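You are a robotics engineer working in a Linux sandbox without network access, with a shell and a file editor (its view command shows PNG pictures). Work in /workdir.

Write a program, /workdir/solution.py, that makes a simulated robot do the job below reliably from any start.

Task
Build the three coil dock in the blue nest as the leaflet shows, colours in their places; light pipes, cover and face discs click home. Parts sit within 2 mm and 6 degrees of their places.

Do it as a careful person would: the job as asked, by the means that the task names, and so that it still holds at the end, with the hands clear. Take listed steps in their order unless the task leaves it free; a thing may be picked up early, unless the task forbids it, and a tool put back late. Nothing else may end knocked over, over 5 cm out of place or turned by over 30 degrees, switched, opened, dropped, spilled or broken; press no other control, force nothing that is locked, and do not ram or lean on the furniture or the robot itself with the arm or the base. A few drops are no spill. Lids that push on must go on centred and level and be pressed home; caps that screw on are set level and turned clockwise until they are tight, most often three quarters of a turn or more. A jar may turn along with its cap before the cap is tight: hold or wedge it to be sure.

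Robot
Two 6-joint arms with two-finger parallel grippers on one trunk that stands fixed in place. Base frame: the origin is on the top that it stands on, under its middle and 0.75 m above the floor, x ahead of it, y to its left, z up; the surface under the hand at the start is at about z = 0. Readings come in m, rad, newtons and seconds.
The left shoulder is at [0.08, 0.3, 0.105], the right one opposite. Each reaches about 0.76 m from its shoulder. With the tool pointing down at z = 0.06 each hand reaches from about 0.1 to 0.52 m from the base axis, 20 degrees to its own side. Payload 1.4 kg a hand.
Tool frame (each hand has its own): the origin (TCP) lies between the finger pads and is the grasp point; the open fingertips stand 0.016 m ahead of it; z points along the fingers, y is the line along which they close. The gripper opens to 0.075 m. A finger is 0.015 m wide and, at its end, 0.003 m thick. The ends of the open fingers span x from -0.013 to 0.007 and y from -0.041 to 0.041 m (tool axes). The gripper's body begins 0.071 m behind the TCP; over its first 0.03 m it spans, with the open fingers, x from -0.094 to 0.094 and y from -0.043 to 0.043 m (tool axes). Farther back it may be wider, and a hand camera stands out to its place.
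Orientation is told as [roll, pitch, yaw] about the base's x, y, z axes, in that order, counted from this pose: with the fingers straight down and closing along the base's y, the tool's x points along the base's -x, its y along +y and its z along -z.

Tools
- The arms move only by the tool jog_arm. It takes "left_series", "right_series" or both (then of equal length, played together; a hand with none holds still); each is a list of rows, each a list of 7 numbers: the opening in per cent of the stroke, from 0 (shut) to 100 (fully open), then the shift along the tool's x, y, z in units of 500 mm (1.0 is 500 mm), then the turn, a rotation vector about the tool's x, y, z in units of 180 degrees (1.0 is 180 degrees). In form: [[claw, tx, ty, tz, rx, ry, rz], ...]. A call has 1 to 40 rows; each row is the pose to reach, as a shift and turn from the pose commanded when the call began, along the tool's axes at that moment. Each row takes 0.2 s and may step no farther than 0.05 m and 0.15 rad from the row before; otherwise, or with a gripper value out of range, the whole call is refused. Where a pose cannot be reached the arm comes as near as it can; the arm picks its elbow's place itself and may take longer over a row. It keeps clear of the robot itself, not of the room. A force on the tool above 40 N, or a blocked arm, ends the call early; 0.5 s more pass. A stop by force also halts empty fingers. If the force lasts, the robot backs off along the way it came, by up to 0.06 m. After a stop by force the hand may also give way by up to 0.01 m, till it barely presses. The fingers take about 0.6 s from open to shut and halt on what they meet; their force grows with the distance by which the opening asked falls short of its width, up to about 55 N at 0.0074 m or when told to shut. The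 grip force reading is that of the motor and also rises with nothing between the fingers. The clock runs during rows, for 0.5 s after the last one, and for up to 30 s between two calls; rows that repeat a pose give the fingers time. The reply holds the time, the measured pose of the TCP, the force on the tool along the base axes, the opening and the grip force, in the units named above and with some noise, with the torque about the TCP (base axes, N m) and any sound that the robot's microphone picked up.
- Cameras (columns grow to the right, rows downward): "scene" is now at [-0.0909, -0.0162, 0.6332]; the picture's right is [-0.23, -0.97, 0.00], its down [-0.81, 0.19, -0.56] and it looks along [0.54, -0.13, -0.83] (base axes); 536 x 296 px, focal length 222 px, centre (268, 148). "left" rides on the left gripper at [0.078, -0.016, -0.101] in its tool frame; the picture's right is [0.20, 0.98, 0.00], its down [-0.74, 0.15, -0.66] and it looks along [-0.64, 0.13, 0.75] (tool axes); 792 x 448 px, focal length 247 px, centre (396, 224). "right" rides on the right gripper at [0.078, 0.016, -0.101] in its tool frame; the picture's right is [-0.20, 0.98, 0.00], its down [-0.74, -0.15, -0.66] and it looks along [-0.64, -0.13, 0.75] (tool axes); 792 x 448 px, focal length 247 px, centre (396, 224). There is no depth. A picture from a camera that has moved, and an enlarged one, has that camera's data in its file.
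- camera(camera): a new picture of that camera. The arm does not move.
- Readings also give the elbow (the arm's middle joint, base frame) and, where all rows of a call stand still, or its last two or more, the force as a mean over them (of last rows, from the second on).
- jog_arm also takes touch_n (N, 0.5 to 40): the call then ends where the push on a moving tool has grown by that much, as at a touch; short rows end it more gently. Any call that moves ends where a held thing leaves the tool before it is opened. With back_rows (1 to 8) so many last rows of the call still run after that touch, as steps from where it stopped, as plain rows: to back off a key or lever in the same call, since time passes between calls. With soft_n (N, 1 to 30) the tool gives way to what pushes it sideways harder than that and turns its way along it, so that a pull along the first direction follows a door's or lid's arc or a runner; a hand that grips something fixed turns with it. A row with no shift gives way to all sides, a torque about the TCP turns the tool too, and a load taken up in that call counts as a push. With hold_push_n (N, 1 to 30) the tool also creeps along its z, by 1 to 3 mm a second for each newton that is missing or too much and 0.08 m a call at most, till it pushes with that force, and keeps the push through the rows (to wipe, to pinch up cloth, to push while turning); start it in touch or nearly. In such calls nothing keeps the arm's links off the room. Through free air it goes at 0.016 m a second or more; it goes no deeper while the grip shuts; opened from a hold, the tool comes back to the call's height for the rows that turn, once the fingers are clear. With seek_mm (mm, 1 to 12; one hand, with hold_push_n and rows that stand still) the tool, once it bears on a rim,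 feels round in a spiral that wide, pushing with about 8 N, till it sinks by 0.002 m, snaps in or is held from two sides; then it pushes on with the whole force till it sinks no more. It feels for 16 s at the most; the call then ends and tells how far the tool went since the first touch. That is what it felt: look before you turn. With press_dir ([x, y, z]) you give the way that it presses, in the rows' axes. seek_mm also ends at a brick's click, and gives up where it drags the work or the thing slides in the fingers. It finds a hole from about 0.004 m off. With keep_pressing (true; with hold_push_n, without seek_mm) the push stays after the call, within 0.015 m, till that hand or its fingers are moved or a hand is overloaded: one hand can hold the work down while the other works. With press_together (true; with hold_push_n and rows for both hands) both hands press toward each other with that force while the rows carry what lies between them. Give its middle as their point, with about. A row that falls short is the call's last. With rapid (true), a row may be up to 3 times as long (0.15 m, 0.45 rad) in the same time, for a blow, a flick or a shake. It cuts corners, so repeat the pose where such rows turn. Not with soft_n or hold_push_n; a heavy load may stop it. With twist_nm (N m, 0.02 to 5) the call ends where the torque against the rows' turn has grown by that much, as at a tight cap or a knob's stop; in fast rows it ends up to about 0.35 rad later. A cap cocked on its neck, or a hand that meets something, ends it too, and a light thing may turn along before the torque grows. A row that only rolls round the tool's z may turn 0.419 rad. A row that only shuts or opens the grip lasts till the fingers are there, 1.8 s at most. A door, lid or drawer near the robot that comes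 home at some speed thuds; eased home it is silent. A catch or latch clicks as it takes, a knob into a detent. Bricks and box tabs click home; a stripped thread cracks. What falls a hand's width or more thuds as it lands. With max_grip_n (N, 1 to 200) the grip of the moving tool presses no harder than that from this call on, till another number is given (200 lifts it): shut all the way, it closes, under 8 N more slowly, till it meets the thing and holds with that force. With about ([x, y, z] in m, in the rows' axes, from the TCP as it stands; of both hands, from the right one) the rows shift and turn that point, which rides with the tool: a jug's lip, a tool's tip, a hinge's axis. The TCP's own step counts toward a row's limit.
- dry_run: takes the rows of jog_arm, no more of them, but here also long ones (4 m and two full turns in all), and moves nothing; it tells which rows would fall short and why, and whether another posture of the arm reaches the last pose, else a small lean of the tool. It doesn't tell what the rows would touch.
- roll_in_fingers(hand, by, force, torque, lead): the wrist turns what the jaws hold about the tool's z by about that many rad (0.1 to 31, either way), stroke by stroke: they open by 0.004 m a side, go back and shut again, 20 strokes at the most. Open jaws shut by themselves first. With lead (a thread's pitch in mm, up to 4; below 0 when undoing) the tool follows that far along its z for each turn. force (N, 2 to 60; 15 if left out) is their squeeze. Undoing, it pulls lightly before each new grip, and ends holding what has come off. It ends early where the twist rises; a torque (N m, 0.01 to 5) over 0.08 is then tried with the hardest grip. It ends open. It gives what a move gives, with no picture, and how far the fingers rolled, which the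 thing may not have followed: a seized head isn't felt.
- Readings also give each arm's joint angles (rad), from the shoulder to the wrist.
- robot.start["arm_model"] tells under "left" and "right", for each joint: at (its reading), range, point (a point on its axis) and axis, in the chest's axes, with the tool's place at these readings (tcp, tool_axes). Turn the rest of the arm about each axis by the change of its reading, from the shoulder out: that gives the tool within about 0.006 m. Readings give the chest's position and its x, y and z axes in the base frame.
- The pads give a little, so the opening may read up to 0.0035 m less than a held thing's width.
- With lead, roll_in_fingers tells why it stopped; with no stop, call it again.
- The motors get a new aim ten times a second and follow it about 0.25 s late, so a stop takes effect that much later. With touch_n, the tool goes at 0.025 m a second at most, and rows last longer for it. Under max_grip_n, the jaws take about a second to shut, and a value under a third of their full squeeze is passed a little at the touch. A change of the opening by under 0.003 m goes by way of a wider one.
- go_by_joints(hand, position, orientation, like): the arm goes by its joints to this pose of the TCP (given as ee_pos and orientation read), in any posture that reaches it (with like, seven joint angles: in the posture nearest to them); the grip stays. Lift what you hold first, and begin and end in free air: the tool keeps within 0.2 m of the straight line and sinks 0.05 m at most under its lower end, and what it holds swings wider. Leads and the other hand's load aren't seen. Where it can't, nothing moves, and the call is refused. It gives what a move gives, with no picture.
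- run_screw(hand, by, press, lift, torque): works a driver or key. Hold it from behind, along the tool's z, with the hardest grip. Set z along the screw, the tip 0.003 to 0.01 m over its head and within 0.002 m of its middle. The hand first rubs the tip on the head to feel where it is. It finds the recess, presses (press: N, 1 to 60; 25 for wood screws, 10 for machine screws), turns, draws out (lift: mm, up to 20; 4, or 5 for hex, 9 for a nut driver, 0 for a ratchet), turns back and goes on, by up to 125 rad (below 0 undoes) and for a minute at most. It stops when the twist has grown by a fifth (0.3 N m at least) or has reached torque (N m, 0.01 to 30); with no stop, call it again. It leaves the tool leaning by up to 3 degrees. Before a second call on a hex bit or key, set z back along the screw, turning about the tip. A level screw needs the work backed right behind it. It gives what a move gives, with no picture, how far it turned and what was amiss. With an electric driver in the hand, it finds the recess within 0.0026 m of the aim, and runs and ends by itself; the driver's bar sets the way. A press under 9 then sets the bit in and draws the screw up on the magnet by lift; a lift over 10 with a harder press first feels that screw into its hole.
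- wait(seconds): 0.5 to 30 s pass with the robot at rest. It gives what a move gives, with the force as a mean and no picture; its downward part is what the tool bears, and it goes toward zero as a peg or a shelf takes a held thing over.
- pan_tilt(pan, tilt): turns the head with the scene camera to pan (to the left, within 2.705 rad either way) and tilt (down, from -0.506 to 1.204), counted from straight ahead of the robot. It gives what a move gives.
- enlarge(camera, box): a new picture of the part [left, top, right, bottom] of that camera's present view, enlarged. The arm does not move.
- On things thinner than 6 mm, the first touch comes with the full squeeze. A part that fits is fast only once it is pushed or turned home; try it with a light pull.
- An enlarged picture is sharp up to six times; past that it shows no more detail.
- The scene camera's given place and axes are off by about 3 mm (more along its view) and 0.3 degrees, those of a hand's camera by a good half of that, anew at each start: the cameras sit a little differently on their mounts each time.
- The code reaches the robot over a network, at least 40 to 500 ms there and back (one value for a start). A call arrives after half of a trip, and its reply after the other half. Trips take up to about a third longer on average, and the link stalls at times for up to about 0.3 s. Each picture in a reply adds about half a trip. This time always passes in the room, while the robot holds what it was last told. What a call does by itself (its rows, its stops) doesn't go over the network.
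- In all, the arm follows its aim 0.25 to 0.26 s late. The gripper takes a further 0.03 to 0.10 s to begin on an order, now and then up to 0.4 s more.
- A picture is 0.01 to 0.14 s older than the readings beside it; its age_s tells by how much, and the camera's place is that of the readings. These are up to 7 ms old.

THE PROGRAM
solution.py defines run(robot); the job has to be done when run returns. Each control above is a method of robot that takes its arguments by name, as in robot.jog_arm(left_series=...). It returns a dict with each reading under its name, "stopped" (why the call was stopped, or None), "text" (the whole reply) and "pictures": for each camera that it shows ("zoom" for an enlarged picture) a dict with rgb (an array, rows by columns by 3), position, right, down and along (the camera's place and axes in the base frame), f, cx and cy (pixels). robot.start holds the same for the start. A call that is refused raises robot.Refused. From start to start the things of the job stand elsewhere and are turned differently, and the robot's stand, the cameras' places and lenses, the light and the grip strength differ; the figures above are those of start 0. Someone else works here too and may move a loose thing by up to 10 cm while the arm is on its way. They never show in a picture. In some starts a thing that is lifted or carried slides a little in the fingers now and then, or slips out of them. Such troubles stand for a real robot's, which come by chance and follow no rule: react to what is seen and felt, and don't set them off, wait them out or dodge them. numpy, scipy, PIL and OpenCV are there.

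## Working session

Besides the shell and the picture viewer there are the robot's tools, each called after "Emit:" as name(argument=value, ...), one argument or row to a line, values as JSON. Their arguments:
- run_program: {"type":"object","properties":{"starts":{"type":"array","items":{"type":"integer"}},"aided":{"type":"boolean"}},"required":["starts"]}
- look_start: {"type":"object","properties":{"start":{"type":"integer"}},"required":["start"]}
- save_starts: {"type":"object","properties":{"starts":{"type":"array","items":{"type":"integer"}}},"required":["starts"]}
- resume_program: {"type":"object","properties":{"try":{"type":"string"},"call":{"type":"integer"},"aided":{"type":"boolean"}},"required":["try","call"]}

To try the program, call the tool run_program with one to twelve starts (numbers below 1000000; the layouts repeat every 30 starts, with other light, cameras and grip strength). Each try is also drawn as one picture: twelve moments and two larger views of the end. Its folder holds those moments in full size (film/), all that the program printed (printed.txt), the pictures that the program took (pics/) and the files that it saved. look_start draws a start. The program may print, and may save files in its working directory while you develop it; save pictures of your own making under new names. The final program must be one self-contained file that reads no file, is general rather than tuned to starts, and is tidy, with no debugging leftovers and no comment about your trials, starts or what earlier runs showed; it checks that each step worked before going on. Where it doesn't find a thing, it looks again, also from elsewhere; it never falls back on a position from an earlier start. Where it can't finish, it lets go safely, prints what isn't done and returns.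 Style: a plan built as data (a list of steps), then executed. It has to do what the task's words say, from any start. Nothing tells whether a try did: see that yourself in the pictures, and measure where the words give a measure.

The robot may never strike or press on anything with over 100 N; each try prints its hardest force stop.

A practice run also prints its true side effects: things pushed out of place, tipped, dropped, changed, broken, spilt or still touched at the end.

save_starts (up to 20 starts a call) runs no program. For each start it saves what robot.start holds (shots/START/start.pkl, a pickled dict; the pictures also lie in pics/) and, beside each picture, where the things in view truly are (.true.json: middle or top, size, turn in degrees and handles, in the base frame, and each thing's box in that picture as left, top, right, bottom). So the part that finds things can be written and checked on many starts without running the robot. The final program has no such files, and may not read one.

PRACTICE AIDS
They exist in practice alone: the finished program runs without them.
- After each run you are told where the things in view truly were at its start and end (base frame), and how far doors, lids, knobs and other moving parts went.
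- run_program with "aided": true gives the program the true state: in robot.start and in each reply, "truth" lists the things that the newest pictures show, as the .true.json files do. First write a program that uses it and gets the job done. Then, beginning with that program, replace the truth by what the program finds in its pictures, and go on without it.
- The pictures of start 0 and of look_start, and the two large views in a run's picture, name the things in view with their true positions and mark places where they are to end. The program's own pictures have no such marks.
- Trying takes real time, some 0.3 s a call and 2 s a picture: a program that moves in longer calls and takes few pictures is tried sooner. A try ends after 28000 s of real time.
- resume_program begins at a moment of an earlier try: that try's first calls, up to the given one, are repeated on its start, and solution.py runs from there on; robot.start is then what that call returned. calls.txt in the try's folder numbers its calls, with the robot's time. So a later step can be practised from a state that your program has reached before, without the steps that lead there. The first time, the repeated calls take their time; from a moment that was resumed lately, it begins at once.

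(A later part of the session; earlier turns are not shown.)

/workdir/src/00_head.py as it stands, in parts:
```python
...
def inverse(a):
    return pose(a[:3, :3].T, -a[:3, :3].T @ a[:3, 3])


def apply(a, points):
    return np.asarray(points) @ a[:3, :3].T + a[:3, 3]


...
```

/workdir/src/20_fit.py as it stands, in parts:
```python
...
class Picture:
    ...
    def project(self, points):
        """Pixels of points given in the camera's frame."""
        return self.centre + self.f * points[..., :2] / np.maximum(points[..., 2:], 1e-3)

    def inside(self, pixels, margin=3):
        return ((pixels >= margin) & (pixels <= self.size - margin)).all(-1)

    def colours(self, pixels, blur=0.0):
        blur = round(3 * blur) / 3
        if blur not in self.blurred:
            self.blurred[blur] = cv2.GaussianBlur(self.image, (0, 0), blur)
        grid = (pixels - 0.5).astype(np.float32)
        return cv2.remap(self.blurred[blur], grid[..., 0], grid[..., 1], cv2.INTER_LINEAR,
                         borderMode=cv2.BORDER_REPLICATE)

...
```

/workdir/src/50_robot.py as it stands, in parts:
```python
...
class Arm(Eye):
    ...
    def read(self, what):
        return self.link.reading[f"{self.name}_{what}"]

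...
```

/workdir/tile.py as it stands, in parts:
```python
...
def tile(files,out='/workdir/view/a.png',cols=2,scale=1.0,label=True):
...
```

```bash
cd /workdir && cat src/50_robot.py src/60_room.py
```

```text
# ---------------------------------------------------------------- the robot

STROKE = 0.075
JOINT_STIFFNESS = np.array([190.0, 260.0, 215.0, 20.0, 20.0, 10.0])
JOINT_FRICTION = np.array([4.0, 3.5, 5.0, 6.5, 4.0, 6.0]) * 1e-3
JOINT_ERROR = np.array([17.0, 17.0, 17.0, 28.0, 33.0, 35.0]) * 1e-3
POSTURE_ERROR = np.array([3.0, 3.5, 3.0, 3.5, 3.5, 3.5]) * 1e-3
SHOULDER_SAG, COLUMN_PLAY = 0.014, 0.002


class Link:
    """Calls the robot, and keeps its newest readings."""

    def __init__(self, robot):
        self.robot, self.reading = robot, robot.start

    def call(self, control, **arguments):
        try:
            reply = getattr(self.robot, control)(**arguments)
        except self.robot.Refused as refusal:
            raise Trouble(f"{control} was refused: {refusal}") from refusal
        if "left_ee_pos" in reply:
            self.reading = reply
        return reply


class Eye:
    """A camera. Its pose is known up to errors that the belief estimates."""

    def __init__(self, link, name):
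        self.link, self.name = link, name
        self.lens = Picture(link.reading["pictures"][name])

    def enlarge(self, middle, zoom):
        half = self.lens.size / zoom / 2
        middle = np.clip(middle, half, self.lens.size - half)
        box = np.rint(np.r_[middle - half, middle + half]).astype(int).tolist()
        return Picture(self.link.call("enlarge", camera=self.name, box=box)["pictures"]["zoom"])

    def picture(self, points=None):
        """The whole view, or the sharpest picture that shows the points."""
        if points is not None:
            pixels = np.clip(self.lens.project(apply(inverse(self.camera), points)), 0, self.lens.size)
            zoom = min(6.0, *(self.lens.size / (np.ptp(pixels, axis=0) + 4)))
            if zoom > 1.1:
                return self.enlarge((pixels.min(0) + pixels.max(0)) / 2, zoom)
        return Picture(self.link.call("camera", camera=self.name)["pictures"][self.name])


class Head(Eye):
    def __init__(self, link, belief):
        super().__init__(link, "scene")
        self.error, self.told = np.eye(4), self.lens.pose
        belief.renew(self, spread_of(0.4 * DEG, 0.4 * DEG, 4 * MM, 6 * MM))

    @property
    def camera(self):
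        return self.told @ self.error

    def correct(self, step):
        self.error = moved(self.error, step)

    def pull(self, place):
        return -carry_steps(inverse(self.camera) @ place)

    def turn_to(self, pan, tilt):
        self.link.call("pan_tilt", pan=float(pan), tilt=float(tilt))
        whole = self.picture()
        self.told = whole.pose
        return whole


class Arm(Eye):
    """An arm and its hand's camera. Poses and joint angles are the true ones, as far as known."""

    def __init__(self, link, belief, hand):
        super().__init__(link, hand)
        self.belief, self.held, self.oriented = belief, None, False
        self.aim, self.aim_known = read_pose(link.reading, hand), False
        self.mount = inverse(self.aim) @ self.lens.pose
        self.opening = STROKE
        self.errors, self.play = np.zeros((2, 6)), 0.0
        self.errors[0, 1] = SHOULDER_SAG
        self.friction, self.bias = JOINT_FRICTION.copy(), np.zeros(6)
        belief.renew(self, np.diag(np.r_[JOINT_ERROR, POSTURE_ERROR] ** 2))

    def read(self, what):
        return self.link.reading[f"{self.name}_{what}"]

    @property
    def motors(self):
        angles = joints_for(self.name, read_pose(self.link.reading, self.name))
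        return np.delete(self.read("joint angles"), 2) if angles is None else angles

    @property
    def offsets(self):
        return self.errors.sum(0) + np.r_[self.play, np.zeros(5)]

    @property
    def joints(self):
        return self.motors + self.offsets

    @property
    def tool(self):
        return forward(self.name, self.joints)

    @property
    def camera(self):
        return self.tool @ self.mount

    def correct(self, step):
        self.errors += step.reshape(2, 6)

    def pull(self, place):
        """How the errors of this arm change the pose in which it sees something at that place."""
        _, axes, points = linkage(self.name, self.joints)
        back = place[:3, :3].T
        return -np.tile(np.vstack([back @ axes.T, back @ np.cross(axes, place[:3, 3] - points).T]), 2)

    def calibrate(self):
        """Finds how the camera sits on the hand from the outline of the open fingers."""
        self.set_opening(STROKE)
        guess = inverse(self.mount)
        carry = carry_steps(guess)
        spread = carry @ spread_of(0.17 * DEG, 0.17 * DEG, 1.7 * MM, 1.7 * MM) @ carry.T
        outline = finger_outline(self.read("gripper_width") / 2 / MM)
        fit = Fitter([self.enlarge(self.lens.centre, 2.2)], outline).refine(guess, spread, 2 * MM)
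        if fit.support > 0.7:
            self.mount = inverse(fit.pose)
        return fit.support > 0.7

    def send(self, aims, **options):
        """Commands poses in the frame of the readings, one row each."""
        for first in range(0, len(aims), 40):
            steps = [step_between(self.aim, aim) for aim in aims[first:first + 40]]
            rows = [[100 * self.opening / STROKE, *(step[3:] / 0.5), *(step[:3] / np.pi)]
                    for step in steps]
            reply = self.link.call("jog_arm", **{self.name + "_series": np.array(rows).tolist()},
                                   **options)
            self.aim = aims[first + len(rows) - 1]
            if reply["stopped"] or "out of reach" in reply["text"]:
                self.aim, self.aim_known = read_pose(reply, self.name), False
                break
        return reply

    def set_opening(self, opening, **options):
        self.opening = min(opening, STROKE)
        return self.send([self.aim] * 2, **options)

    def renew_aim(self):
        """After a stop the commanded pose is unknown; in free air it can be set afresh."""
        if not self.aim_known:
            angles = Rotation.from_matrix(self.aim[:3, :3] @ TOOL_DOWN).as_euler("xyz")
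            self.link.call("go_by_joints", hand=self.name, position=self.aim[:3, 3].tolist(),
                           orientation=angles.tolist())
            self.aim_known = True

    def follow(self, path, push=0.0, free=True, **options):
        """Moves through joint angles, a row each, leading each joint by its friction.

        The last rows build up a push (newtons, downward) at the tool's point.
        """
        before, motors = self.joints, self.motors
        path = np.array(path)
        ways, aims, play = np.zeros(6), [], self.play
        for here, there in zip([before, *path], path):
            ways = np.where(np.abs(there - here) > 1e-4, np.sign(there - here), ways)
            ways[np.abs(there - before) < 4e-4] = 0
            play = -ways[0] * COLUMN_PLAY if ways[0] else play
            lead = self.bias + ways * self.friction
            aims.append(there - self.errors.sum(0) - np.r_[play, np.zeros(5)] + lead)
        tool, axes, points = linkage(self.name, path[-1])
        bend = -push * np.cross(axes, tool[:3, 3] - points)[:, 2] / JOINT_STIFFNESS
        aims += [aims[-1] + share * bend for share in ((0.4, 0.8, 1, 1, 1) if push else (0,))]
        reply = self.send([forward(self.name, np.clip(aim, JOINT_LOW, JOINT_HIGH)) for aim in aims],
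                          **options)
        turned = self.motors - motors
        self.play = np.clip(self.play - turned[0], -COLUMN_PLAY, COLUMN_PLAY)
        if ways[0] and abs(turned[0]) > 4 * COLUMN_PLAY:
            self.play = play
        self.drift(turned)
        if free and self.aim_known:
            miss = np.where((ways != 0) & (turned * ways > 1e-3), aims[-1] - self.motors - lead, 0)
            self.bias += 0.2 * miss
            self.friction = np.clip(self.friction + 0.2 * ways * miss, 0.5 * JOINT_FRICTION,
                                    3 * JOINT_FRICTION)
        return reply

    def drift(self, turned):
        """The errors that go with the posture fade as the arm moves, and new ones come."""
        keep = np.exp(-np.linalg.norm(turned[1:]) / 0.6)
        fresh = POSTURE_ERROR ** 2 * (1 - keep ** 2) + 0.3e-3 ** 2
        fresh[0] += min(abs(turned[0]), 0.7 * COLUMN_PLAY) ** 2
        self.errors[1] *= keep
        self.belief.renew(self, np.diag(np.r_[np.zeros(6), fresh]),
                          [(self, np.diag(np.repeat([1, keep], 6)))])

    def line(self, goal, pace=8 * MM, **options):
        """Takes the tool straight to a pose, at so much a row, slowing toward the end."""
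        start = self.tool
        step = step_between(start, goal)
        rows = 1 + int(1.4 * max(np.linalg.norm(step[3:]) / pace, np.linalg.norm(step[:3]) / 0.06))
        shares = np.sin(np.pi / 2 * np.arange(1, rows + 2) / (rows + 1))
        path = [joints_for(self.name, moved(start, share * step)) for share in shares]
        if any(joints is None for joints in path):
            raise Trouble("a straight move is out of reach")
        return self.follow(path, **options)

    def travel(self, corners):
        """Goes through free air by way of joint angles, speeding up and slowing down gently."""
        corners = np.array([self.joints, *corners])
        lengths = np.abs(np.diff(corners, axis=0)) / (0.05, 0.05, 0.06, 0.08, 0.08, 0.1)
        along = np.r_[0, np.cumsum(np.linalg.norm(lengths, axis=1) + 1e-6)]
        rows = 3 + int(1.3 * along[-1])
        times = np.arange(1, rows + 1) / rows
        spots = along[-1] * (times - 0.3 * np.sin(WHOLE * times) / WHOLE)
        self.renew_aim()
        reply = self.follow(np.array([np.interp(spots, along, angles) for angles in corners.T]).T)
        if not self.aim_known:
            raise Trouble(f"the {self.name} arm was stopped on its way: {reply['stopped']}")


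# ---------------------------------------------------------------- keeping clear of things

SPARE = 5 * MM
PITCHES = np.radians([0, 8, -8, 15, -15, 22, -22, 28, 34, -30])
PARKED = np.array([0.0, -0.7, 1.7, 0.75, np.pi / 2, 0.0])
PAD = np.array([(x, 0, z) for x in np.linspace(-10.5, 5, 32) for z in np.linspace(-6, 16.5, 46)])
FINGER_BALLS = np.array([(x, y, z, radius) for z, y, radius, xs in (
    (14.8, 1.5, 1.7, (-9, -5, -1, 3.5)), (10, 2, 2.4, (-10, -5.5, -1, 4)), (3, 2.5, 3.5, (-13, -5, 3)),
    (-6, 3, 4.5, (-19, -9, 2)), (-16, 4.5, 6, (-24, -12, 1)), (-30, 7.5, 9, (-32, -17, -2)),
    (-50, 12, 14, (-42, -24, -6))) for x in xs])
BODY_BALLS = np.array([(x, y, -88, 24) for x in (-72, -44, -14) for y in (-34, 0, 34)]
                      + [(-44, 0, -125, 36), (-44, 0, -166, 40), (15, 0, -122, 14), (45, 0, -112, 18)])


Carry = namedtuple("Carry", "cost arm grip grasp source target")


def above(frame, height):
    return frame @ level(0, 0, height)


def hover_of(thing, grip):
    """How far above its grasp the hand first stops to look at a part."""
    return (thing.kind.size[2] - grip.tips + 22) * MM


def grasp_pose(grip, yaw, pitch):
    """The tool's pose in a part's frame, leaning about the line along which the fingers close."""
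    rotation = turn_y(-pitch) @ TOOL_DOWN
    pad = PAD @ rotation.T
    rise = grip.tips - pad[:, 2].min()
    touching = (pad[:, 2] + rise <= grip.top) & (pad[:, 2] + rise >= 0)
    return level(grip.x * MM, 0, 0, yaw) @ pose(rotation, np.r_[-pad[touching, 0].mean(), 0, rise] * MM)


def hand_balls(arm, opening):
    """Balls (x, y, z, radius) that fill the hand, in the tool's frame: the fingers come first."""
    finger = FINGER_BALLS * MM + (0, opening / 2, 0, 0)
    return np.vstack([finger, finger * (1, -1, 1, 1), BODY_BALLS * MM, np.r_[arm.mount[:3, 3], 18 * MM]])


def part_balls(kind, where):
    """Points on the underside and the top of a part."""
    length, width, height = np.array(kind.size) * MM
    xs, ys = np.linspace(-length, length, 3 + int(length / 0.012)), np.linspace(-width, width, 3)
    points = [(x, y, z) for x in xs for y in ys for z in (0, height)]
    return np.c_[apply(where, points), np.zeros(len(points))]


def placed_balls(where, balls):
    return np.c_[apply(where, balls[:, :3]), balls[:, 3]]


def arm_balls(hand, joints):
    """The tool's pose, and balls that fill the upper arm (the first five), forearm and wrist."""
    tool, axes, points = linkage(hand, joints)
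    shares = np.linspace(0, 1, 5)[:, None]
    middles = np.vstack([points[1] + shares * (points[2] - points[1]),
                         points[2] + shares[1:] * (points[3] - points[2]),
                         points[4] + 0.045 * SIDE[hand] * axes[4]])
    return tool, np.c_[middles, [0.042] * 4 + [0.06] + [0.045] * 4 + [0.04]]


def ball_gap(a, b):
    return (np.linalg.norm(a[:, None, :3] - b[:, :3], axis=2) - a[:, 3:] - b[:, 3]).min()


def robot_stand():
    s = Shape()
    s.drum(0, 0, 60, 0, 40)
    s.drum(0, 0, 25, 0, 700)
    for y in (-300, 300):
        s.drum(60, y, 42, 0, 90)
        s.box(15, 95, y - 102, y + 102, 0, 5)
    return s


class Room:
    """Plans grasps and ways that keep an arm, and what it holds, clear of everything else."""

    def __init__(self, arms, things):
        self.arms, self.things = arms, things
        self.fixtures = [(robot_stand(), np.eye(4))]

    def gaps(self, balls, ignore=()):
        """How far each ball stays from the bench and from all that lies on it."""
        gap = balls[:, 2].copy()
        lying = [(t.shape, t.pose) for t in self.things if not t.holder and t not in ignore]
        for shape, where in self.fixtures + lying:
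            local = apply(inverse(where), balls[:, :3])
            outside = np.maximum(shape.bounds[0] - local, local - shape.bounds[1]).max(1)
            near = outside < balls[:, 3] + 0.04
            if near.any():
                gap[near] = np.minimum(gap[near], shape.distances(local[near]))
        return gap - balls[:, 3]

    def body_gap(self, arm, path, carried, ignore=()):
        """The least gap of the arm's links and of balls that its tool carries, along a path."""
        least, moving = np.inf, []
        for joints in path:
            tool, links = arm_balls(arm.name, joints)
            balls = placed_balls(tool, carried)
            least = min(least, ball_gap(balls, links[:5]))
            moving += [balls, links[3:]]
        moving = np.vstack(moving)
        for other in self.arms:
            if other is not arm:
                least = min(least, ball_gap(moving, arm_balls(other.name, PARKED)[1]))
        return min(least, self.gaps(moving, ignore).min())

    @staticmethod
    def reach(arm, tool, margin=0.04):
        """Joint angles for a tool pose, if it is well within reach."""
        joints = joints_for(arm.name, tool)
        if joints is None or joints[2] < FOREARM_BEND + 8 * margin:
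            return None
        motors = joints - arm.errors[0]
        return joints if (np.minimum(motors - JOINT_LOW, JOINT_HIGH - motors) > margin).all() else None

    def raised(self, arm, joints, height):
        """The arm with its tool so much higher, leaning outward if it must."""
        tool, axes, _ = linkage(arm.name, joints)
        for lean in np.arange(0, 0.9, 0.05):
            higher = pose(turn(-lean * axes[1]) @ tool[:3, :3], tool[:3, 3] + height * UP)
            if (found := self.reach(arm, higher, 0.02)) is not None:
                return found
        return joints

    def way(self, arm, goal):
        """Corners of a way to the goal's joint angles: up, over, and down."""
        start, carried = arm.joints, hand_balls(arm, STROKE)
        if arm.held:
            carried = np.vstack([hand_balls(arm, arm.read("gripper_width")),
                                 part_balls(arm.held.kind, arm.held.pose)])

        def gap(a, b):
            count = 2 + int(np.abs(b - a).max() / 0.04)
            return self.body_gap(arm, np.linspace(a, b, count), carried)

        def lifts(joints):
            """Higher and higher postures over these joint angles that come no nearer to anything."""
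            found, least = [joints], min(gap(joints, joints) - 2 * MM, 10 * MM)
            for height in (0.02, 0.04, 0.07, 0.11):
                higher = self.raised(arm, joints, height)
                found.append(higher if gap(joints, higher) > least else found[-1])
            return found

        ups, downs, random = lifts(start), lifts(goal), np.random.default_rng(0)
        heights = [(i, j) for i in range(5) for j in range(5)]
        for margin in (15 * MM, 7 * MM):
            starts = {i for i, up in enumerate(ups) if gap(up, up) > margin}
            ends = {j for j, down in enumerate(downs) if gap(down, down) > margin}
            pairs = sorted(((i, j) for i, j in heights if i in starts and j in ends), key=sum)
            for i, j in pairs:
                if gap(ups[i], downs[j]) > margin:
                    return [ups[i], downs[j], goal]
            for trial in range(150 if pairs else 0):
                i, j = pairs[random.integers(len(pairs))]
                vias = self.detour(arm, ups[i], downs[j], random, 0.3 + trial / 100)
                legs = [ups[i], *vias, downs[j]]
                if vias and all(gap(a, b) > margin for a, b in zip(legs, legs[1:])):
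                    return legs + [goal]
        raise Trouble(f"the {arm.name} arm has no free way")

    def detour(self, arm, start, goal, random, boldness):
        """Two postures between start and goal, drawn in toward the arm's column or higher up."""
        vias, pull, rise = [], random.uniform(0, 0.2) * boldness, random.uniform(0, 0.1) * boldness
        for share in np.sort(random.uniform(-0.2, 1.2, 2).clip(0, 1)):
            joints = start + share * (goal - start)
            joints[5] = start[5] + random.uniform(-0.3, 1.3) * (goal[5] - start[5])
            tool, axes, _ = linkage(arm.name, joints)
            drawn_in = joints_for(arm.name, shifted(tool, -pull * np.cross(axes[1], UP)))
            if drawn_in is None:
                return []
            vias.append(self.raised(arm, drawn_in, rise))
        inside = all(self.reach(arm, forward(arm.name, joints), 0.02) is not None for joints in vias)
        return vias if inside else []

    def lookout(self, arm, thing):
        """A tool pose from which the hand's camera sees a thing well."""
        toward = thing.pose[:3, 3] - column(arm.name)
        bearing, best = np.arctan2(toward[1], toward[0]), None
        for back, height, pitch in itertools.product((0.0, 0.04, 0.08, 0.14, 0.2), (0.12, 0.15), PITCHES):
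            tool = level(*thing.pose[:2, 3], 0, bearing) @ pose(turn_y(-pitch) @ TOOL_DOWN, (-back, 0, height))
            joints = self.reach(arm, tool)
            if joints is not None and self.body_gap(arm, [joints], hand_balls(arm, STROKE)) > 0.025:
                seen = apply(inverse(tool @ arm.mount), thing.pose[:3, 3])
                cost = abs(np.arctan2(seen[1], seen[2]) + 0.4) + 3 * back + height + abs(pitch)
                best = (cost, tool) if best is None or cost < best[0] else best
        if best is None:
            raise Trouble(f"the {arm.name} hand cannot get near the {thing.kind.name}")
        return best[1]

    def stance_cost(self, arm, thing, frame, grip, grasp, rise):
        """How awkward it is to have the hand at a part in that frame, and up to rise above it."""
        tools = [above(frame, height) @ grasp for height in (0, rise / 3, rise)]
        path = [self.reach(arm, tool) for tool in tools[::2]]
        if path[0] is None or path[1] is None:
            return np.inf
        fingers, body = np.split(hand_balls(arm, grip.width * MM + 2 * SPARE), [2 * len(FINGER_BALLS)])
        finger_gap = self.gaps(np.vstack([placed_balls(tool, fingers) for tool in tools]), [thing]).min()
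        body_gap = min(self.body_gap(arm, path, body, [thing]),
                       (thing.shape.distances(apply(grasp, body[:, :3])) - body[:, 3]).min())
        if finger_gap < -0.5 * MM or body_gap < 4 * MM:
            return np.inf
        slack = np.minimum(path - JOINT_LOW, JOINT_HIGH - path).min()
        stretch = min(path[0][2], path[1][2]) - FOREARM_BEND
        return (2 * np.exp(-finger_gap / (2 * MM)) + 2 * np.exp(-body_gap / (10 * MM))
                + 0.5 * np.exp(-slack / 0.08) + 3 * np.exp(-stretch / 0.3) + 0.05 * abs(path[0][5]))

    def carry(self, thing, source, target, rise, pitches=PITCHES):
        """The handiest way for one arm to take a part from one frame to another, or None."""
        best = None
        for pitch, grip, arm in itertools.product(pitches, thing.kind.grips, self.arms):
            base = grip.cost + 2.5 * (pitch / 0.5) ** 2
            if best and base >= best.cost:
                continue
            yaws = np.arange(0, WHOLE - 0.01, grip.period or 15 * DEG)
            grasps = [grasp_pose(grip, yaw, pitch) for yaw in yaws]
            takes = [self.stance_cost(arm, thing, source, grip, g, hover_of(thing, grip)) for g in grasps]
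            if min(takes) == np.inf:
                continue
            puts = [self.stance_cost(arm, thing, target, grip, g, rise) for g in grasps]
            for i, j in itertools.product(range(len(yaws)), repeat=2):
                cost, period = base + takes[i] + puts[j], thing.kind.period
                alike = not period or abs(wrapped(yaws[j] - yaws[i], period)) < 0.01
                if alike and cost < (best.cost if best else np.inf):
                    best = Carry(cost, arm, grip, grasps[i], source,
                                 target @ level(0, 0, 0, yaws[j] - yaws[i]))
        return best
```

```bash
cd /workdir && cat src/80_work.py hooks/*.py ov.py dev.py tile.py; cat /tmp/t.py
```

```text
# ---------------------------------------------------------------- the work

SLID = spread_of(5 * DEG, 3 * DEG, 3 * MM, 3 * MM)
PUSHED = spread_of(1 * DEG, 6 * DEG, 8 * MM, 2 * MM)


class Builder:
    def __init__(self, robot):
        self.link, self.belief = Link(robot), Belief()
        self.head = Head(self.link, self.belief)
        self.arms = [Arm(self.link, self.belief, hand) for hand in HANDS]
        self.things, self.dock = [], None
        self.room = Room(self.arms, self.things)

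    # ---- looking

    def blinds(self, eye, thing):
        """What may stand between the eye and a thing, with poses in the camera's frame."""
        back = inverse(eye.camera)
        solids = [(t.shape, t.place) for t in self.things if t is not thing] + self.room.fixtures
        if eye is not self.head:
            solids.append((finger_solids(eye.read("gripper_width") / 2 / MM), eye.tool))
        points = apply(thing.place, np.vstack(thing.shape.edges)[::3, :3])
        return [(shape, back @ where) for shape, where in solids if shape.hides(
            apply(inverse(where), points), apply(inverse(where), eye.camera[:3, 3]), 8 * MM).any()]

    def sight(self, eye, pictures, thing, doubt=None):
        """Fits a thing where it is expected, or else within the doubt, and learns from the fit."""
        view = inverse(eye.camera) @ thing.place
        terms = [(thing, np.eye(6))] + ([] if thing.holder else [(eye, eye.pull(thing.place))])
        spread = self.belief.spread_of(terms) + fit_noise(thing.shape, view)
        fitter = Fitter(pictures, thing.shape, self.blinds(eye, thing))
        fit = fitter.locate(view, spread)
        if doubt is not None and fit.support < 0.8:
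            wider = fitter.locate(view, spread + doubt)
            if wider.support > max(fit.support + 0.07, 0.5):
                self.belief.loosen(thing, doubt)
                fit, spread = wider, spread + doubt
        seen = fit.support > 0.5 and fit.count > 20
        if seen:
            self.belief.learn(terms, spread, fit)
        return fit if seen else None

    def look(self, arm, thing, margin, doubt=None):
        """Takes a picture of one thing, with so much room round it, and fits it."""
        picture = arm.picture(apply(thing.place, thing.shape.corners(margin)))
        return self.sight(arm, [picture], thing, doubt)

    # ---- moving

    def go(self, arm, tool):
        """Takes an arm through free air to a pose; the other arm makes room first."""
        for other in self.arms:
            if other is not arm:
                self.park(other)
        joints = joints_for(arm.name, tool)
        if joints is None:
            raise Trouble(f"the {arm.name} arm cannot reach")
        arm.travel(self.room.way(arm, joints))

    def park(self, arm):
        if np.abs(arm.joints - PARKED).max() > 0.1:
            arm.travel(self.room.way(arm, PARKED))

    def find_bearings(self, arm):
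        """A first look at the nest tells the arm how far its readings are off."""
        if not arm.oriented:
            self.go(arm, self.room.lookout(arm, self.dock))
            if not self.sight(arm, [arm.picture()], self.dock):
                raise Trouble(f"the {arm.name} hand does not see the nest")
            arm.oriented = True

    # ---- taking a part

    def take(self, thing, carry):
        arm, grip, kind = carry.arm, carry.grip, thing.kind

        def tool_at(height):
            return above(twin(thing.pose, carry.source, kind.period), height) @ carry.grasp

        self.find_bearings(arm)
        arm.opening = min(STROKE, grip.width * MM + 2 * SPARE + 0.02)
        self.go(arm, tool_at(hover_of(thing, grip)))
        if not self.look(arm, thing, 15 * MM, PUSHED):
            raise Trouble(f"the {kind.name} is not where it was seen")
        arm.opening = min(STROKE, grip.width * MM + 2 * SPARE)
        arm.line(tool_at(hover_of(thing, grip) - 17 * MM))
        self.look(arm, thing, 4 * MM)
        arm.line(tool_at(0), 5 * MM)
        self.look(arm, thing, 3 * MM)
        off = step_between(tool_at(0), arm.tool)
        if np.linalg.norm(off[3:]) > 1 * MM:
            arm.line(tool_at(0))
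        arm.set_opening(0, max_grip_n=kind.squeeze)
        if abs(arm.read("gripper_width") - grip.width * MM + 1.5 * MM) > 3 * MM:
            raise Trouble(f"the fingers did not close on the {kind.name}")
        self.attach(arm, thing, grip)
        arm.line(shifted(arm.tool, hover_of(thing, grip) * UP), 5 * MM)
        if not self.look(arm, thing, 3 * MM, SLID):
            raise Trouble(f"the {kind.name} is not in the fingers")

    def attach(self, arm, thing, grip):
        """The part now rides with the tool, centred and squared by the fingers."""
        terms = [(thing, np.eye(6)), (arm, arm.pull(thing.pose))]
        held = inverse(arm.tool) @ thing.pose
        middle = (grip.x * MM, 0, (max(grip.tips, 0) + grip.top) / 2 * MM)
        held[1, 3] -= apply(held, middle)[1]
        thing.pose, thing.holder, arm.held = held, arm, thing
        self.belief.renew(thing, spread_of(1 * DEG, 1.5 * DEG, 0.6 * MM, 0.4 * MM), terms)

    def let_go(self, arm, grip):
        thing = arm.held
        place = thing.place
        self.belief.renew(thing, spread_of(1 * DEG, 1 * DEG, 1 * MM, 1 * MM),
                          [(thing, np.eye(6)), (arm, -arm.pull(place))])
        thing.pose, thing.holder, arm.held = place, None, None
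        arm.set_opening(grip.width * MM + 8 * MM)

    # ---- putting a part in its place

    def seat_of(self, step):
        return self.dock.pose @ level(step.x * MM, 0, (NEST_TOP + step.z) * MM)

    def look_at_dock(self, arm):
        """One picture of the dock and of the part in the hand."""
        length = np.linspace(-0.155, 0.155, 32)
        points = apply(self.dock.pose, [(x, y, 0.015) for x in length for y in (-0.045, 0.045)])
        local = apply(inverse(arm.camera), points)
        shown = (local[:, 2] > 0.05) & (np.abs(local[:, :2]) < local[:, 2:] * (0.95, 0.55)).all(1)
        pictures = [arm.picture(np.vstack([points[shown], arm.tool[:3, 3]]))]
        if not self.sight(arm, pictures, self.dock):
            raise Trouble("the dock is not seen clearly")
        return pictures

    def put(self, step, thing, carry):
        arm, kind = carry.arm, thing.kind

        def seat():
            return twin(self.seat_of(step), carry.target @ inverse(carry.source) @ source, kind.period)

        def tool_at(height):
            return above(seat(), height * MM) @ inverse(thing.pose)

        def off():
            return step_between(seat(), thing.place)

        source = carry.source @ carry.grasp @ inverse(thing.pose)
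        clear = max(kind.entry, self.dock.shape.bounds[1, 2] / MM - NEST_TOP - step.z
                    if kind.size[0] > 100 else 0)
        self.go(arm, tool_at(clear + 14))
        pictures = self.look_at_dock(arm)
        if not self.look(arm, thing, 3 * MM, SLID):
            raise Trouble(f"the {kind.name} is not in the fingers")
        arm.line(tool_at(clear + 4), 4 * MM)
        for _ in range(4):
            self.sight(arm, self.look_at_dock(arm), thing, SLID)
            if np.linalg.norm(off()[3:5]) < 0.6 * MM:
                break
            arm.line(tool_at(kind.entry + 3), 4 * MM)
        arm.line(tool_at(max(kind.drop, kind.entry - 5)), 2 * MM, free=False)
        reply = arm.line(tool_at(kind.drop), 3 * MM, free=False, push=0 if kind.drop else 3)
        if kind.clicks:
            for push in (8, 14, 20, 26):
                if "click" in reply["text"]:
                    break
                reply = arm.line(tool_at(0), free=False, push=push)
            arm.line(tool_at(0), free=False)
        self.sight(arm, self.look_at_dock(arm), thing, SLID)
        place = seat()
        self.let_go(arm, carry.grip)
        arm.line(shifted(arm.tool, (kind.size[2] - carry.grip.tips + 12) * MM * UP), 5 * MM)
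        self.check(arm, step, thing, place)

    def check(self, arm, step, thing, seat):
        """Makes sure that the part sits in its place."""
        thing.pose = seat
        carry = carry_steps(inverse(self.dock.pose) @ seat)
        self.belief.renew(thing, spread_of(2 * DEG, 1 * DEG, 0.4 * MM, 2 * MM), [(self.dock, carry)])
        pictures = self.look_at_dock(arm)
        if not self.look(arm, thing, 5 * MM, SLID):
            raise Trouble(f"the {thing.kind.name} is not seen in its place")
        self.things.remove(thing)
        self.dock.shape.add(thing.shape, step.x, NEST_TOP + step.z, edges=thing.kind is not SINK)
        return step_between(twin(self.seat_of(step), thing.pose, thing.kind.period), thing.pose)

    def fit(self, step):
        rise = (step.kind.entry + 14) * MM + (25 * MM if step.kind is COVER else 0)
        target = above(self.seat_of(step), step.kind.drop * MM)
        options = [(self.room.carry(t, t.pose, target, rise), t) for t in self.things if t.kind is step.kind]
        options = [(carry, thing) for carry, thing in options if carry]
        if not options:
            raise Trouble(f"no arm can bring a {step.kind.name}")
        carry, thing = min(options, key=lambda option: option[0].cost)
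        self.take(thing, carry)
        self.put(step, thing, carry)


def fit_noise(shape, view):
    """How far a fit may be off although it lies on the edges."""
    ray = view[:3, :3].T @ view[:3, 3]
    angle = 0.25 * MM / shape.span()
    noise = spread_of(angle + 0.05 * DEG, angle, 0.1 * MM, 0.1 * MM)
    noise[3:, 3:] += np.outer(ray, ray) * (0.6 * angle + 0.002) ** 2
    return noise
KINDS = {"dock floor": FLOOR, "green circuit board": BOARD, "small fan": FAN, "light pipe": PIPE, "finned heat sink": SINK, "ferrite disc": FERRITE, "blue rimmed coil": COILS[0], "yellow rimmed coil": COILS[1], "red rimmed coil": COILS[2], "white dock cover": COVER, "black face disc": FACES[0], "grey face disc": FACES[1], "pink face disc": FACES[2]}
def truth_survey(B):
    found = {}; data = []
    def take_truth():
        for t in D.last_truth: found[(t["name"], round(t["centre"][0], 2), round(t["centre"][1], 2))] = t
    raw = lambda p: dict(png=cv2.imencode(".png", p.rgb)[1], f=p.f, c=p.centre, pose=p.pose)
    for pan in (0.62, -0.62):
        whole = B.head.turn_to(pan, 0.98); take_truth(); n = int(np.ceil(650 / whole.f)); tiles = []
        for i in range(n):
            for j in range(n):
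                tiles.append(raw(B.head.enlarge(whole.size * ((i + .5) / n, (j + .5) / n), n * .97))); take_truth()
        data.append(dict(whole=raw(whole), tiles=tiles))
    pickle.dump(dict(views=data, truth=list(found.values()), reading={k: v for k, v in B.link.reading.items() if k not in ("pictures", "truth")}), open("survey.pkl", "wb"))
    return list(found.values())
def from_truth(B, T):
    red = [t for t in T if t["name"].startswith("red")][0]["centre"]; N = np.array([red[0] - .013, red[1] + .23])
    B.dock = Thing(NEST, level(*N, 0, -90 * DEG)); B.dock.shape = nest_shape(); B.things.append(B.dock)
    B.belief.renew(B.dock, spread_of(.1 * DEG, .5 * DEG, 2 * MM, .7 * MM))
    for t in T:
        if t["name"] in KINDS:
            k = KINDS[t["name"]]; th = Thing(k, level(*t["centre"][:2], t["centre"][2] - k.size[2] / 2 * MM if k is FLOOR else t["foot_top_z"][0], t["yaw"] * DEG)); B.things.append(th)
            tilt = max(.3, t["tilt"]) * DEG
            B.belief.renew(th, spread_of(tilt, (1.5 if k.period or k is SINK else .3) * DEG, 2 * MM, .7 * MM + tilt * .01))
    s = Shape(); s.box(-108, 108, -68, 68, 0, 3); B.room.fixtures.append((s, level(N[0] - .025, N[1] - .305, 0, -90 * DEG)))
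    s = Shape(); s.hull([(x, y, z) for y in (-225, 225) for x, z in ((0, 0), (75, 270), (200, 0))]); B.room.fixtures.append((s, level(N[0] + .2, N[1] + .035)))
    log("things", len(B.things), [t for t in T if t["name"] not in KINDS])
def run(robot):
    B = D.B = Builder(robot)
    try:
        for arm in B.arms: log("calibrated", arm.calibrate(), np.round(arm.mount[:3, 3] / MM, 1))
        for arm in B.arms: B.park(arm)
        from_truth(B, truth_survey(B))
        for step in PLAN:
            try: B.fit(step)
            except Trouble as e:
                log("TROUBLE", e)
                if "no arm can" not in str(e) or step.kind.size[0] > 100: break
        for arm in B.arms: B.park(arm)
    except Exception:
        log(traceback.format_exc())


# ======================= development hooks (not part of the final program)
import pickle, time, os, traceback, json
np.set_printoptions(precision=2, suppress=True, linewidth=220)
LOG = open("log.txt", "w", buffering=1); os.makedirs("ov", exist_ok=True); T0 = time.time()
class D: calls = 0; n = 0; truth = {}; B = None; keep = True
def log(*a): print("[%d %.0fs]" % (D.calls, time.time() - T0), *a, file=LOG)
def fmt(s): return "r(%.1f %.1f %.1f) t(%.1f %.1f %.1f)" % (*(s[:3] / DEG), *(s[3:] / MM))
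_call = Link.call
def call(self, control, **k):
    r = _call(self, control, **k); D.calls += 1
    if "truth" in r and r["truth"]: D.last_truth = r["truth"]["things"] if isinstance(r["truth"], dict) else r["truth"]
    extra = [l for l in r["text"].split("\n") if not l.startswith(("time_s", "left_", "right_", "chest", "head pan", "left joints", "right joints", "taken")) and "times; it has" not in l and l.strip()]
    if extra or r.get("stopped"): log("  !!", control, r.get("stopped"), extra)
    return r
Link.call = call
def overlay(fitter, where):
    seen = {id(p): r for p, r in fitter.seen(where)}; p = fitter.pictures[0]
    im = (255 * (p.rgb / 255.) ** .7).astype("uint8").copy()
    if id(p) in seen:
        for u, v in p.project(apply(where, seen[id(p)][:, :3])):
            cv2.circle(im, (int((u - .5) * 16), int((v - .5) * 16)), 14, (255, 0, 0), -1, cv2.LINE_AA, 4)
    return im
_locate = Fitter.locate
def locate(self, guess, spread):
    f = _locate(self, guess, spread); D.fits.append((self, guess, spread, f)); return f
Fitter.locate = locate; D.fits = []
_sight = Builder.sight
def sight(self, eye, pictures, thing, doubt=None):
    D.fits = []; t = time.process_time(); r = _sight(self, eye, pictures, thing, doubt); D.n += 1
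    F, g, sp, f = D.fits[-1] if r is None or r is D.fits[-1][3] else D.fits[0]
    log("  see#%d" % D.n, eye.name, thing.kind.name, "HELD" if thing.holder else "", "OK" if r else "FAIL", " ".join("%.2f" % x[3].support for x in D.fits), "n=%d" % f.count, fmt(f.step), "cpu %.1f" % (time.process_time() - t))
    if D.keep:
        cv2.imwrite("ov/%03d.jpg" % D.n, overlay(F, f.pose)[..., ::-1], [cv2.IMWRITE_JPEG_QUALITY, 85])
        pickle.dump(dict(kind=thing.kind.name, held=bool(thing.holder), pics=[dict(png=cv2.imencode(".png", p.rgb)[1], f=p.f, c=p.centre, pose=p.pose) for p in pictures], guess=g, spread=sp, pose=f.pose, support=f.support,
                         blinds=[(s.hulls, s.drums, w) for s, w in F.blinds], tool=inverse(eye.mount) if eye is not self.head else None), open("ov/%03d.pkl" % D.n, "wb"))
    return r
Builder.sight = sight
_follow = Arm.follow
def follow(self, path, push=0.0, free=True, **k):
    before = self.motors; r = _follow(self, path, push, free, **k)
    goal = forward(self.name, path[-1]); e = self.tool[:3, 3] - goal[:3, 3]
    F = r.get(self.name + "_mean force", r[self.name + "_ft_force"])
    log("  move", self.name, "n=%d" % len(path), "push %g" % push if push else "", "at", np.round(self.tool[:3, 3] / MM, 1), "err", np.round(e / MM, 1), "dq", np.round((self.joints - path[-1]) * 1e3).astype(int), "mv", np.round((self.motors - before) * 1e3).astype(int), "F", np.round(F, 0), "w %.1f" % (self.read("gripper_width") / MM))
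    return r
Arm.follow = follow
_open = Arm.set_opening
def set_opening(self, o, **k):
    r = _open(self, o, **k); log("  grip", self.name, "%.1f -> %.1f" % (o / MM, self.read("gripper_width") / MM), "N", self.read("finger_force")); return r
Arm.set_opening = set_opening
_take = Builder.take
def take(self, thing, c):
    t = c.source @ c.grasp; u = c.target @ c.grasp
    log("TAKE", thing.kind.name, thing.pose[:3, 3].round(3).tolist(), c.arm.name, "cost %.1f" % c.cost, "pitch %.0f" % (np.arcsin(-c.grasp[2, 0]) / DEG), "yaw %.0f -> %.0f" % (yaw_of(t @ pose(TOOL_DOWN)) / DEG, yaw_of(u @ pose(TOOL_DOWN)) / DEG))
    return _take(self, thing, c)
Builder.take = take
_check = Builder.check
def check(self, arm, step, thing, seat):
    r = _check(self, arm, step, thing, seat); log("CHECK", thing.kind.name, fmt(r), "errs", np.round(arm.errors[0] * 1e3), "fric", np.round(arm.friction * 1e3), "bias", np.round(arm.bias * 1e3)); return r
Builder.check = check
import sys
from tile import tile
# ov.py cols scale run:n ...
F=[]
for a in sys.argv[3:]:
    r,ns=a.split(':'); r=r.replace('_','_start')
    F+=['/workdir/runs/%s/ov/%03d.jpg'%(r,int(n)) for n in ns.split(',')]
tile(F,cols=int(sys.argv[1]),scale=float(sys.argv[2]))
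import glob,pickle,sys,time
for _f in sorted(glob.glob('/workdir/src/*.py')): exec(compile(open(_f).read(),_f,'exec'))
sys.path.insert(0,'/workdir')
from tile import tile
np.set_printoptions(precision=3,suppress=True,linewidth=200)
def overlay(fitter,where,gamma=0.7,only=None):
    out=[]
    seen={id(p):r for p,r in fitter.seen(where)}
    for p in fitter.pictures:
        if only is not None and not only(p): continue
        im=(255*(p.rgb/255.)**gamma).astype('uint8').copy()
        if id(p) in seen:
            for u,v in p.project(apply(where,seen[id(p)][:,:3])):
                cv2.circle(im,(int((u-.5)*16),int((v-.5)*16)),14,(255,0,0),-1,cv2.LINE_AA,4)
        out.append(im)
    return out
def rectify(pics,where,x0,x1,y0,y1,z,ppm=5,gamma=0.7):
    X,Y=np.meshgrid(np.arange(x0,x1,1/ppm),np.arange(y1,y0,-1/ppm)); P=apply(where,np.stack([X,Y,X*0+z],-1)*MM)
    out=np.zeros(X.shape+(3,))
    for p in sorted(pics,key=lambda p:p.f):
        px=p.project(P); m=p.inside(px,1); out[m]=p.colours(px)[m]
    out=(255*(out/255)**gamma).astype('uint8')
    for x in range(int(np.ceil(x0/10))*10,int(x1),10):
        u=int((x-x0)*ppm); cv2.line(out,(u,0),(u,6),(255,255,0)); 
        if x%20==0: cv2.putText(out,str(x),(u-10,18),0,0.35,(255,255,0))
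    for y in range(int(np.ceil(y0/10))*10,int(y1),10):
        v=int((y1-y)*ppm); cv2.line(out,(0,v),(6,v),(255,255,0)); cv2.putText(out,str(y),(8,v+4),0,0.35,(255,255,0))
    return out
def shape_fit(make,params,views,free,reach=(1.0,0.6,0.4,0.3,0.2,0.2,0.2),sig=2.0):
    """views: list of [pictures, where, blinds]; joint fit of poses and shape params"""
    params=dict(params); p0=dict(params); n=len(free)
    for w in reach:
        A=np.eye(n)/sig**2; b=np.array([(p0[k]-params[k])/sig**2 for k in free]); keep=[]
        for v in views:
            pics,where,bl=v; sh=make(**params); F=Fitter(pics,sh,bl); eye=inverse(where)[:3,3]
            def allrows(s):
                s.hides=lambda pts,e,grow=0:np.zeros(len(pts),bool); return s.samples(eye)
            base=allrows(make(**params)); D=[]
            for k in free:
                r=allrows(make(**{**params,k:params[k]+1e-6})); 
                if len(r)!=len(base): r=allrows(make(**{**params,k:params[k]-1e-6})); D.append((base[:,:3]-r[:,:3])/1e-6)
                else: D.append((r[:,:3]-base[:,:3])/1e-6)
            D=np.array(D); index={tuple(r):i for i,r in enumerate(base)}
            Hh=np.zeros((6+n,6+n)); g=np.zeros(6+n)
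            for pic,rows,pull,miss,trust,sigma in F.matches(where,w*MM):
                i=[index[tuple(r)] for r in rows]
                J=np.c_[pull,np.einsum('knj,nj->nk',D[:,i],pull[:,3:])]; wt=trust/(sigma+.5)**2
                Hh+=(J*wt[:,None]).T@J; g+=J.T@(wt*miss)
            Hp=Hh[:6,:6]+np.linalg.inv(spread_of(.03,.03,.005,.005)); K=np.linalg.solve(Hp,np.c_[Hh[:6,6:],g[:6]])
            A+=Hh[6:,6:]-Hh[6:,:6]@K[:,:n]; b+=g[6:]-Hh[6:,:6]@K[:,n]; keep.append(K)
        d=np.linalg.solve(A,b)
        for k,x in zip(free,d): params[k]+=x
        for v,K in zip(views,keep): v[1]=moved(v[1],K[:,n]-K[:,:n]@d)
    sd=np.sqrt(np.diag(np.linalg.inv(A)))
    print(' '.join('%s=%.2f(%.2f)'%(k,params[k],s) for k,s in zip(free,sd)))
    return params
def pics_of(s): return [Picture(s['full'])]+[Picture(z) for z in s['zoom']]
import sys
from PIL import Image, ImageDraw
def tile(files,out='/workdir/view/a.png',cols=2,scale=1.0,label=True):
    ims=[Image.open(x).convert('RGB') if isinstance(x,str) else Image.fromarray(x) for x in files]
    w=int(max(i.size[0] for i in ims)*scale); h=int(max(i.size[1] for i in ims)*scale)
    W=Image.new('RGB',(cols*w,((len(ims)+cols-1)//cols)*h))
    for j,im in enumerate(ims):
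        im=im.resize((int(im.size[0]*scale),int(im.size[1]*scale)),Image.LANCZOS)
        if label: ImageDraw.Draw(im).text((3,3),files[j].split('/')[-1] if isinstance(files[j],str) else str(j),fill=(255,255,0))
        W.paste(im,((j%cols)*w,(j//cols)*h))
    W.save(out)
if __name__=='__main__': tile(sys.argv[3:],cols=int(sys.argv[1]),scale=float(sys.argv[2]))
import os; os.makedirs('/tmp/w',exist_ok=True); os.chdir('/tmp/w')
exec(open('/workdir/solution.py').read())
class R:
    class Refused(Exception): pass
def fake(n):
    R.start=pickle.load(open(f'/workdir/shots/{n}/start.pkl','rb')); B=Builder(R); T={}
    for c in('scene','left','right'):
        for t in json.load(open(f'/workdir/shots/{n}/pics/000_{c}.true.json'))['things']: T[(t['name'],*t['centre'])]=t
    from_truth(B,list(T.values())); return B
for n in (20,14,2,4):
    B=fake(n); t=time.time(); print(n,[len(B.room.way(a,PARKED)) for a in B.arms],forward('left',PARKED)[:3].round(2).tolist() if n==20 else '')
    for step in PLAN:
        rise=(step.kind.entry+14)*MM; tg=above(B.seat_of(step),step.kind.drop*MM)
        O=[(B.room.carry(x,x.pose,tg,rise),x) for x in B.things if x.kind is step.kind]
        print(step.kind.name[:5],[c and '%s %.1f p%.0f'%(c.arm.name[0],c.cost,np.arcsin(-c.grasp[2,0])/DEG) for c,x in O],end=' ')
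        O=[o for o in O if o[0]]
        if O: B.things.remove(min(O,key=lambda o:o[0].cost)[1])
        B.dock.shape.add(step.kind.shape,step.x,NEST_TOP+step.z)
    print(time.time()-t)
```

View /workdir/start0/pics/000_scene.png

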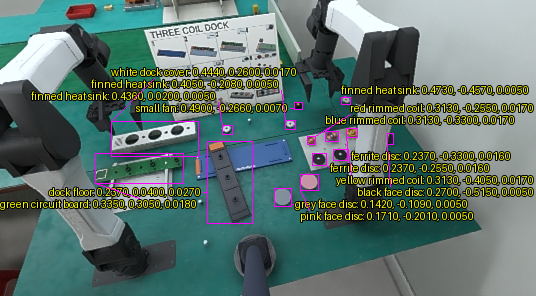

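```bash
cd /workdir && ls runs runs/011_start20 runs/011_start20/film; python - <<'E'
import json
t=json.load(open('shots/0/pics/000_scene.true.json'))
print(t.keys())
for x in t['things']: print({k:v for k,v in x.items() if k!='box'})
E
```

```text
runs:
002_start1
004_start0
005_start10
006_start10
007_start10
008_start20
009_start2
009_start20
009_start27
010_start2
010_start20
011_start14
011_start20
011_start25

runs/011_start20:
calls.txt
film
film.png
log.txt
ov
pics
printed.txt
solution.py
survey.pkl

runs/011_start20/film:
00_0s.png
01_25s.png
02_74s.png
03_104s.png
04_140s.png
05_186s.png
06_257s.png
07_334s.png
08_417s.png
09_522s.png
10_692s.png
11_826s.png
dict_keys(['time_s', 'things'])
{'name': 'dock floor', 'centre': [0.237, 0.04, 0.027], 'size': [0.27, 0.058, 0.032], 'yaw': -170.0, 'tilt': 5, 'foot_top_z': [0.0, 0.053]}
{'name': 'green circuit board', 'centre': [0.335, 0.305, 0.018], 'size': [0.26, 0.049, 0.009], 'yaw': -90.0, 'tilt': 0, 'foot_top_z': [0.014, 0.023]}
{'name': 'small fan', 'centre': [0.49, -0.266, 0.007], 'size': [0.026, 0.026, 0.013], 'yaw': 81.0, 'tilt': 0, 'foot_top_z': [0.0, 0.013]}
{'name': 'finned heat sink', 'centre': [0.436, 0.02, 0.005], 'size': [0.034, 0.032, 0.01], 'yaw': -46.0, 'tilt': 0, 'foot_top_z': [0.0, 0.01]}
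{'name': 'ferrite disc', 'centre': [0.237, -0.255, 0.016], 'size': [0.044, 0.042, 0.002], 'yaw': -90.0, 'tilt': 0, 'foot_top_z': [0.015, 0.018]}
{'name': 'blue rimmed coil', 'centre': [0.313, -0.33, 0.017], 'size': [0.043, 0.041, 0.004], 'yaw': -90.0, 'tilt': 0, 'foot_top_z': [0.015, 0.019]}
{'name': 'finned heat sink', 'centre': [0.473, -0.457, 0.005], 'size': [0.034, 0.032, 0.01], 'yaw': 108.0, 'tilt': 0, 'foot_top_z': [0.0, 0.01]}
{'name': 'ferrite disc', 'centre': [0.237, -0.33, 0.016], 'size': [0.044, 0.042, 0.002], 'yaw': -90.0, 'tilt': 0, 'foot_top_z': [0.015, 0.018]}
{'name': 'yellow rimmed coil', 'centre': [0.313, -0.405, 0.017], 'size': [0.036, 0.034, 0.004], 'yaw': -90.0, 'tilt': 0, 'foot_top_z': [0.015, 0.019]}
{'name': 'finned heat sink', 'centre': [0.405, -0.208, 0.005], 'size': [0.034, 0.032, 0.01], 'yaw': 7.0, 'tilt': 0, 'foot_top_z': [0.0, 0.01]}
{'name': 'red rimmed coil', 'centre': [0.313, -0.255, 0.017], 'size': [0.029, 0.028, 0.004], 'yaw': -90.0, 'tilt': 0, 'foot_top_z': [0.015, 0.019]}
{'name': 'light pipe', 'centre': [0.447, -0.066, 0.012], 'size': [0.01, 0.01, 0.024], 'yaw': -143.0, 'tilt': 0, 'foot_top_z': [0.0, 0.024]}
{'name': 'white dock cover', 'centre': [0.444, 0.26, 0.017], 'size': [0.27, 0.058, 0.033], 'yaw': -88.0, 'tilt': 0, 'foot_top_z': [0.0, 0.033]}
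{'name': 'black face disc', 'centre': [0.27, -0.515, 0.005], 'size': [0.052, 0.052, 0.011], 'yaw': -108.0, 'tilt': 0, 'foot_top_z': [0.0, 0.011]}
{'name': 'grey face disc', 'centre': [0.142, -0.109, 0.005], 'size': [0.052, 0.052, 0.011], 'yaw': -3.0, 'tilt': 0, 'foot_top_z': [0.0, 0.011]}
{'name': 'pink face disc', 'centre': [0.171, -0.201, 0.005], 'size': [0.052, 0.052, 0.011], 'yaw': 85.0, 'tilt': 0, 'foot_top_z': [0.0, 0.011]}
```

```bash
cd /workdir && cat >> dev.py <<'E'
def unraw(d):
    T=d['pose']; return Picture(dict(rgb=cv2.imdecode(d['png'],1),f=d['f'],cx=d['c'][0],cy=d['c'][1],right=T[:3,0],down=T[:3,1],along=T[:3,2],position=T[:3,3]))
def save(im,name='a'): cv2.imwrite('/workdir/view/%s.png'%name,np.clip(im,0,255).astype('uint8')[...,::-1])
E
cat > /tmp/m.py <<'E'
exec(open('/workdir/dev.py').read())
S=pickle.load(open('/workdir/runs/011_start14/survey.pkl','rb'))
X,Y=np.meshgrid(np.arange(.75,-.1,-.0012),np.arange(.85,-.85,-.0012),indexing='ij'); P=np.stack([X,Y,X*0+.005],-1)
out=np.zeros(X.shape+(3,))
for v in S['views']:
    for t in v['tiles']:
        p=unraw(t); L=apply(inverse(p.pose),P); px=p.project(L); m=p.inside(px,1)&(L[...,2]>0); out[m]=p.colours(px)[m]
print(len(S['views'][0]['tiles']),p.f,p.size); save(out)
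tile([unraw(v['whole']).rgb for v in S['views']],out='/workdir/view/b.png')
E
python /tmp/m.py
```

```text
16 826.7 [536 296]
```

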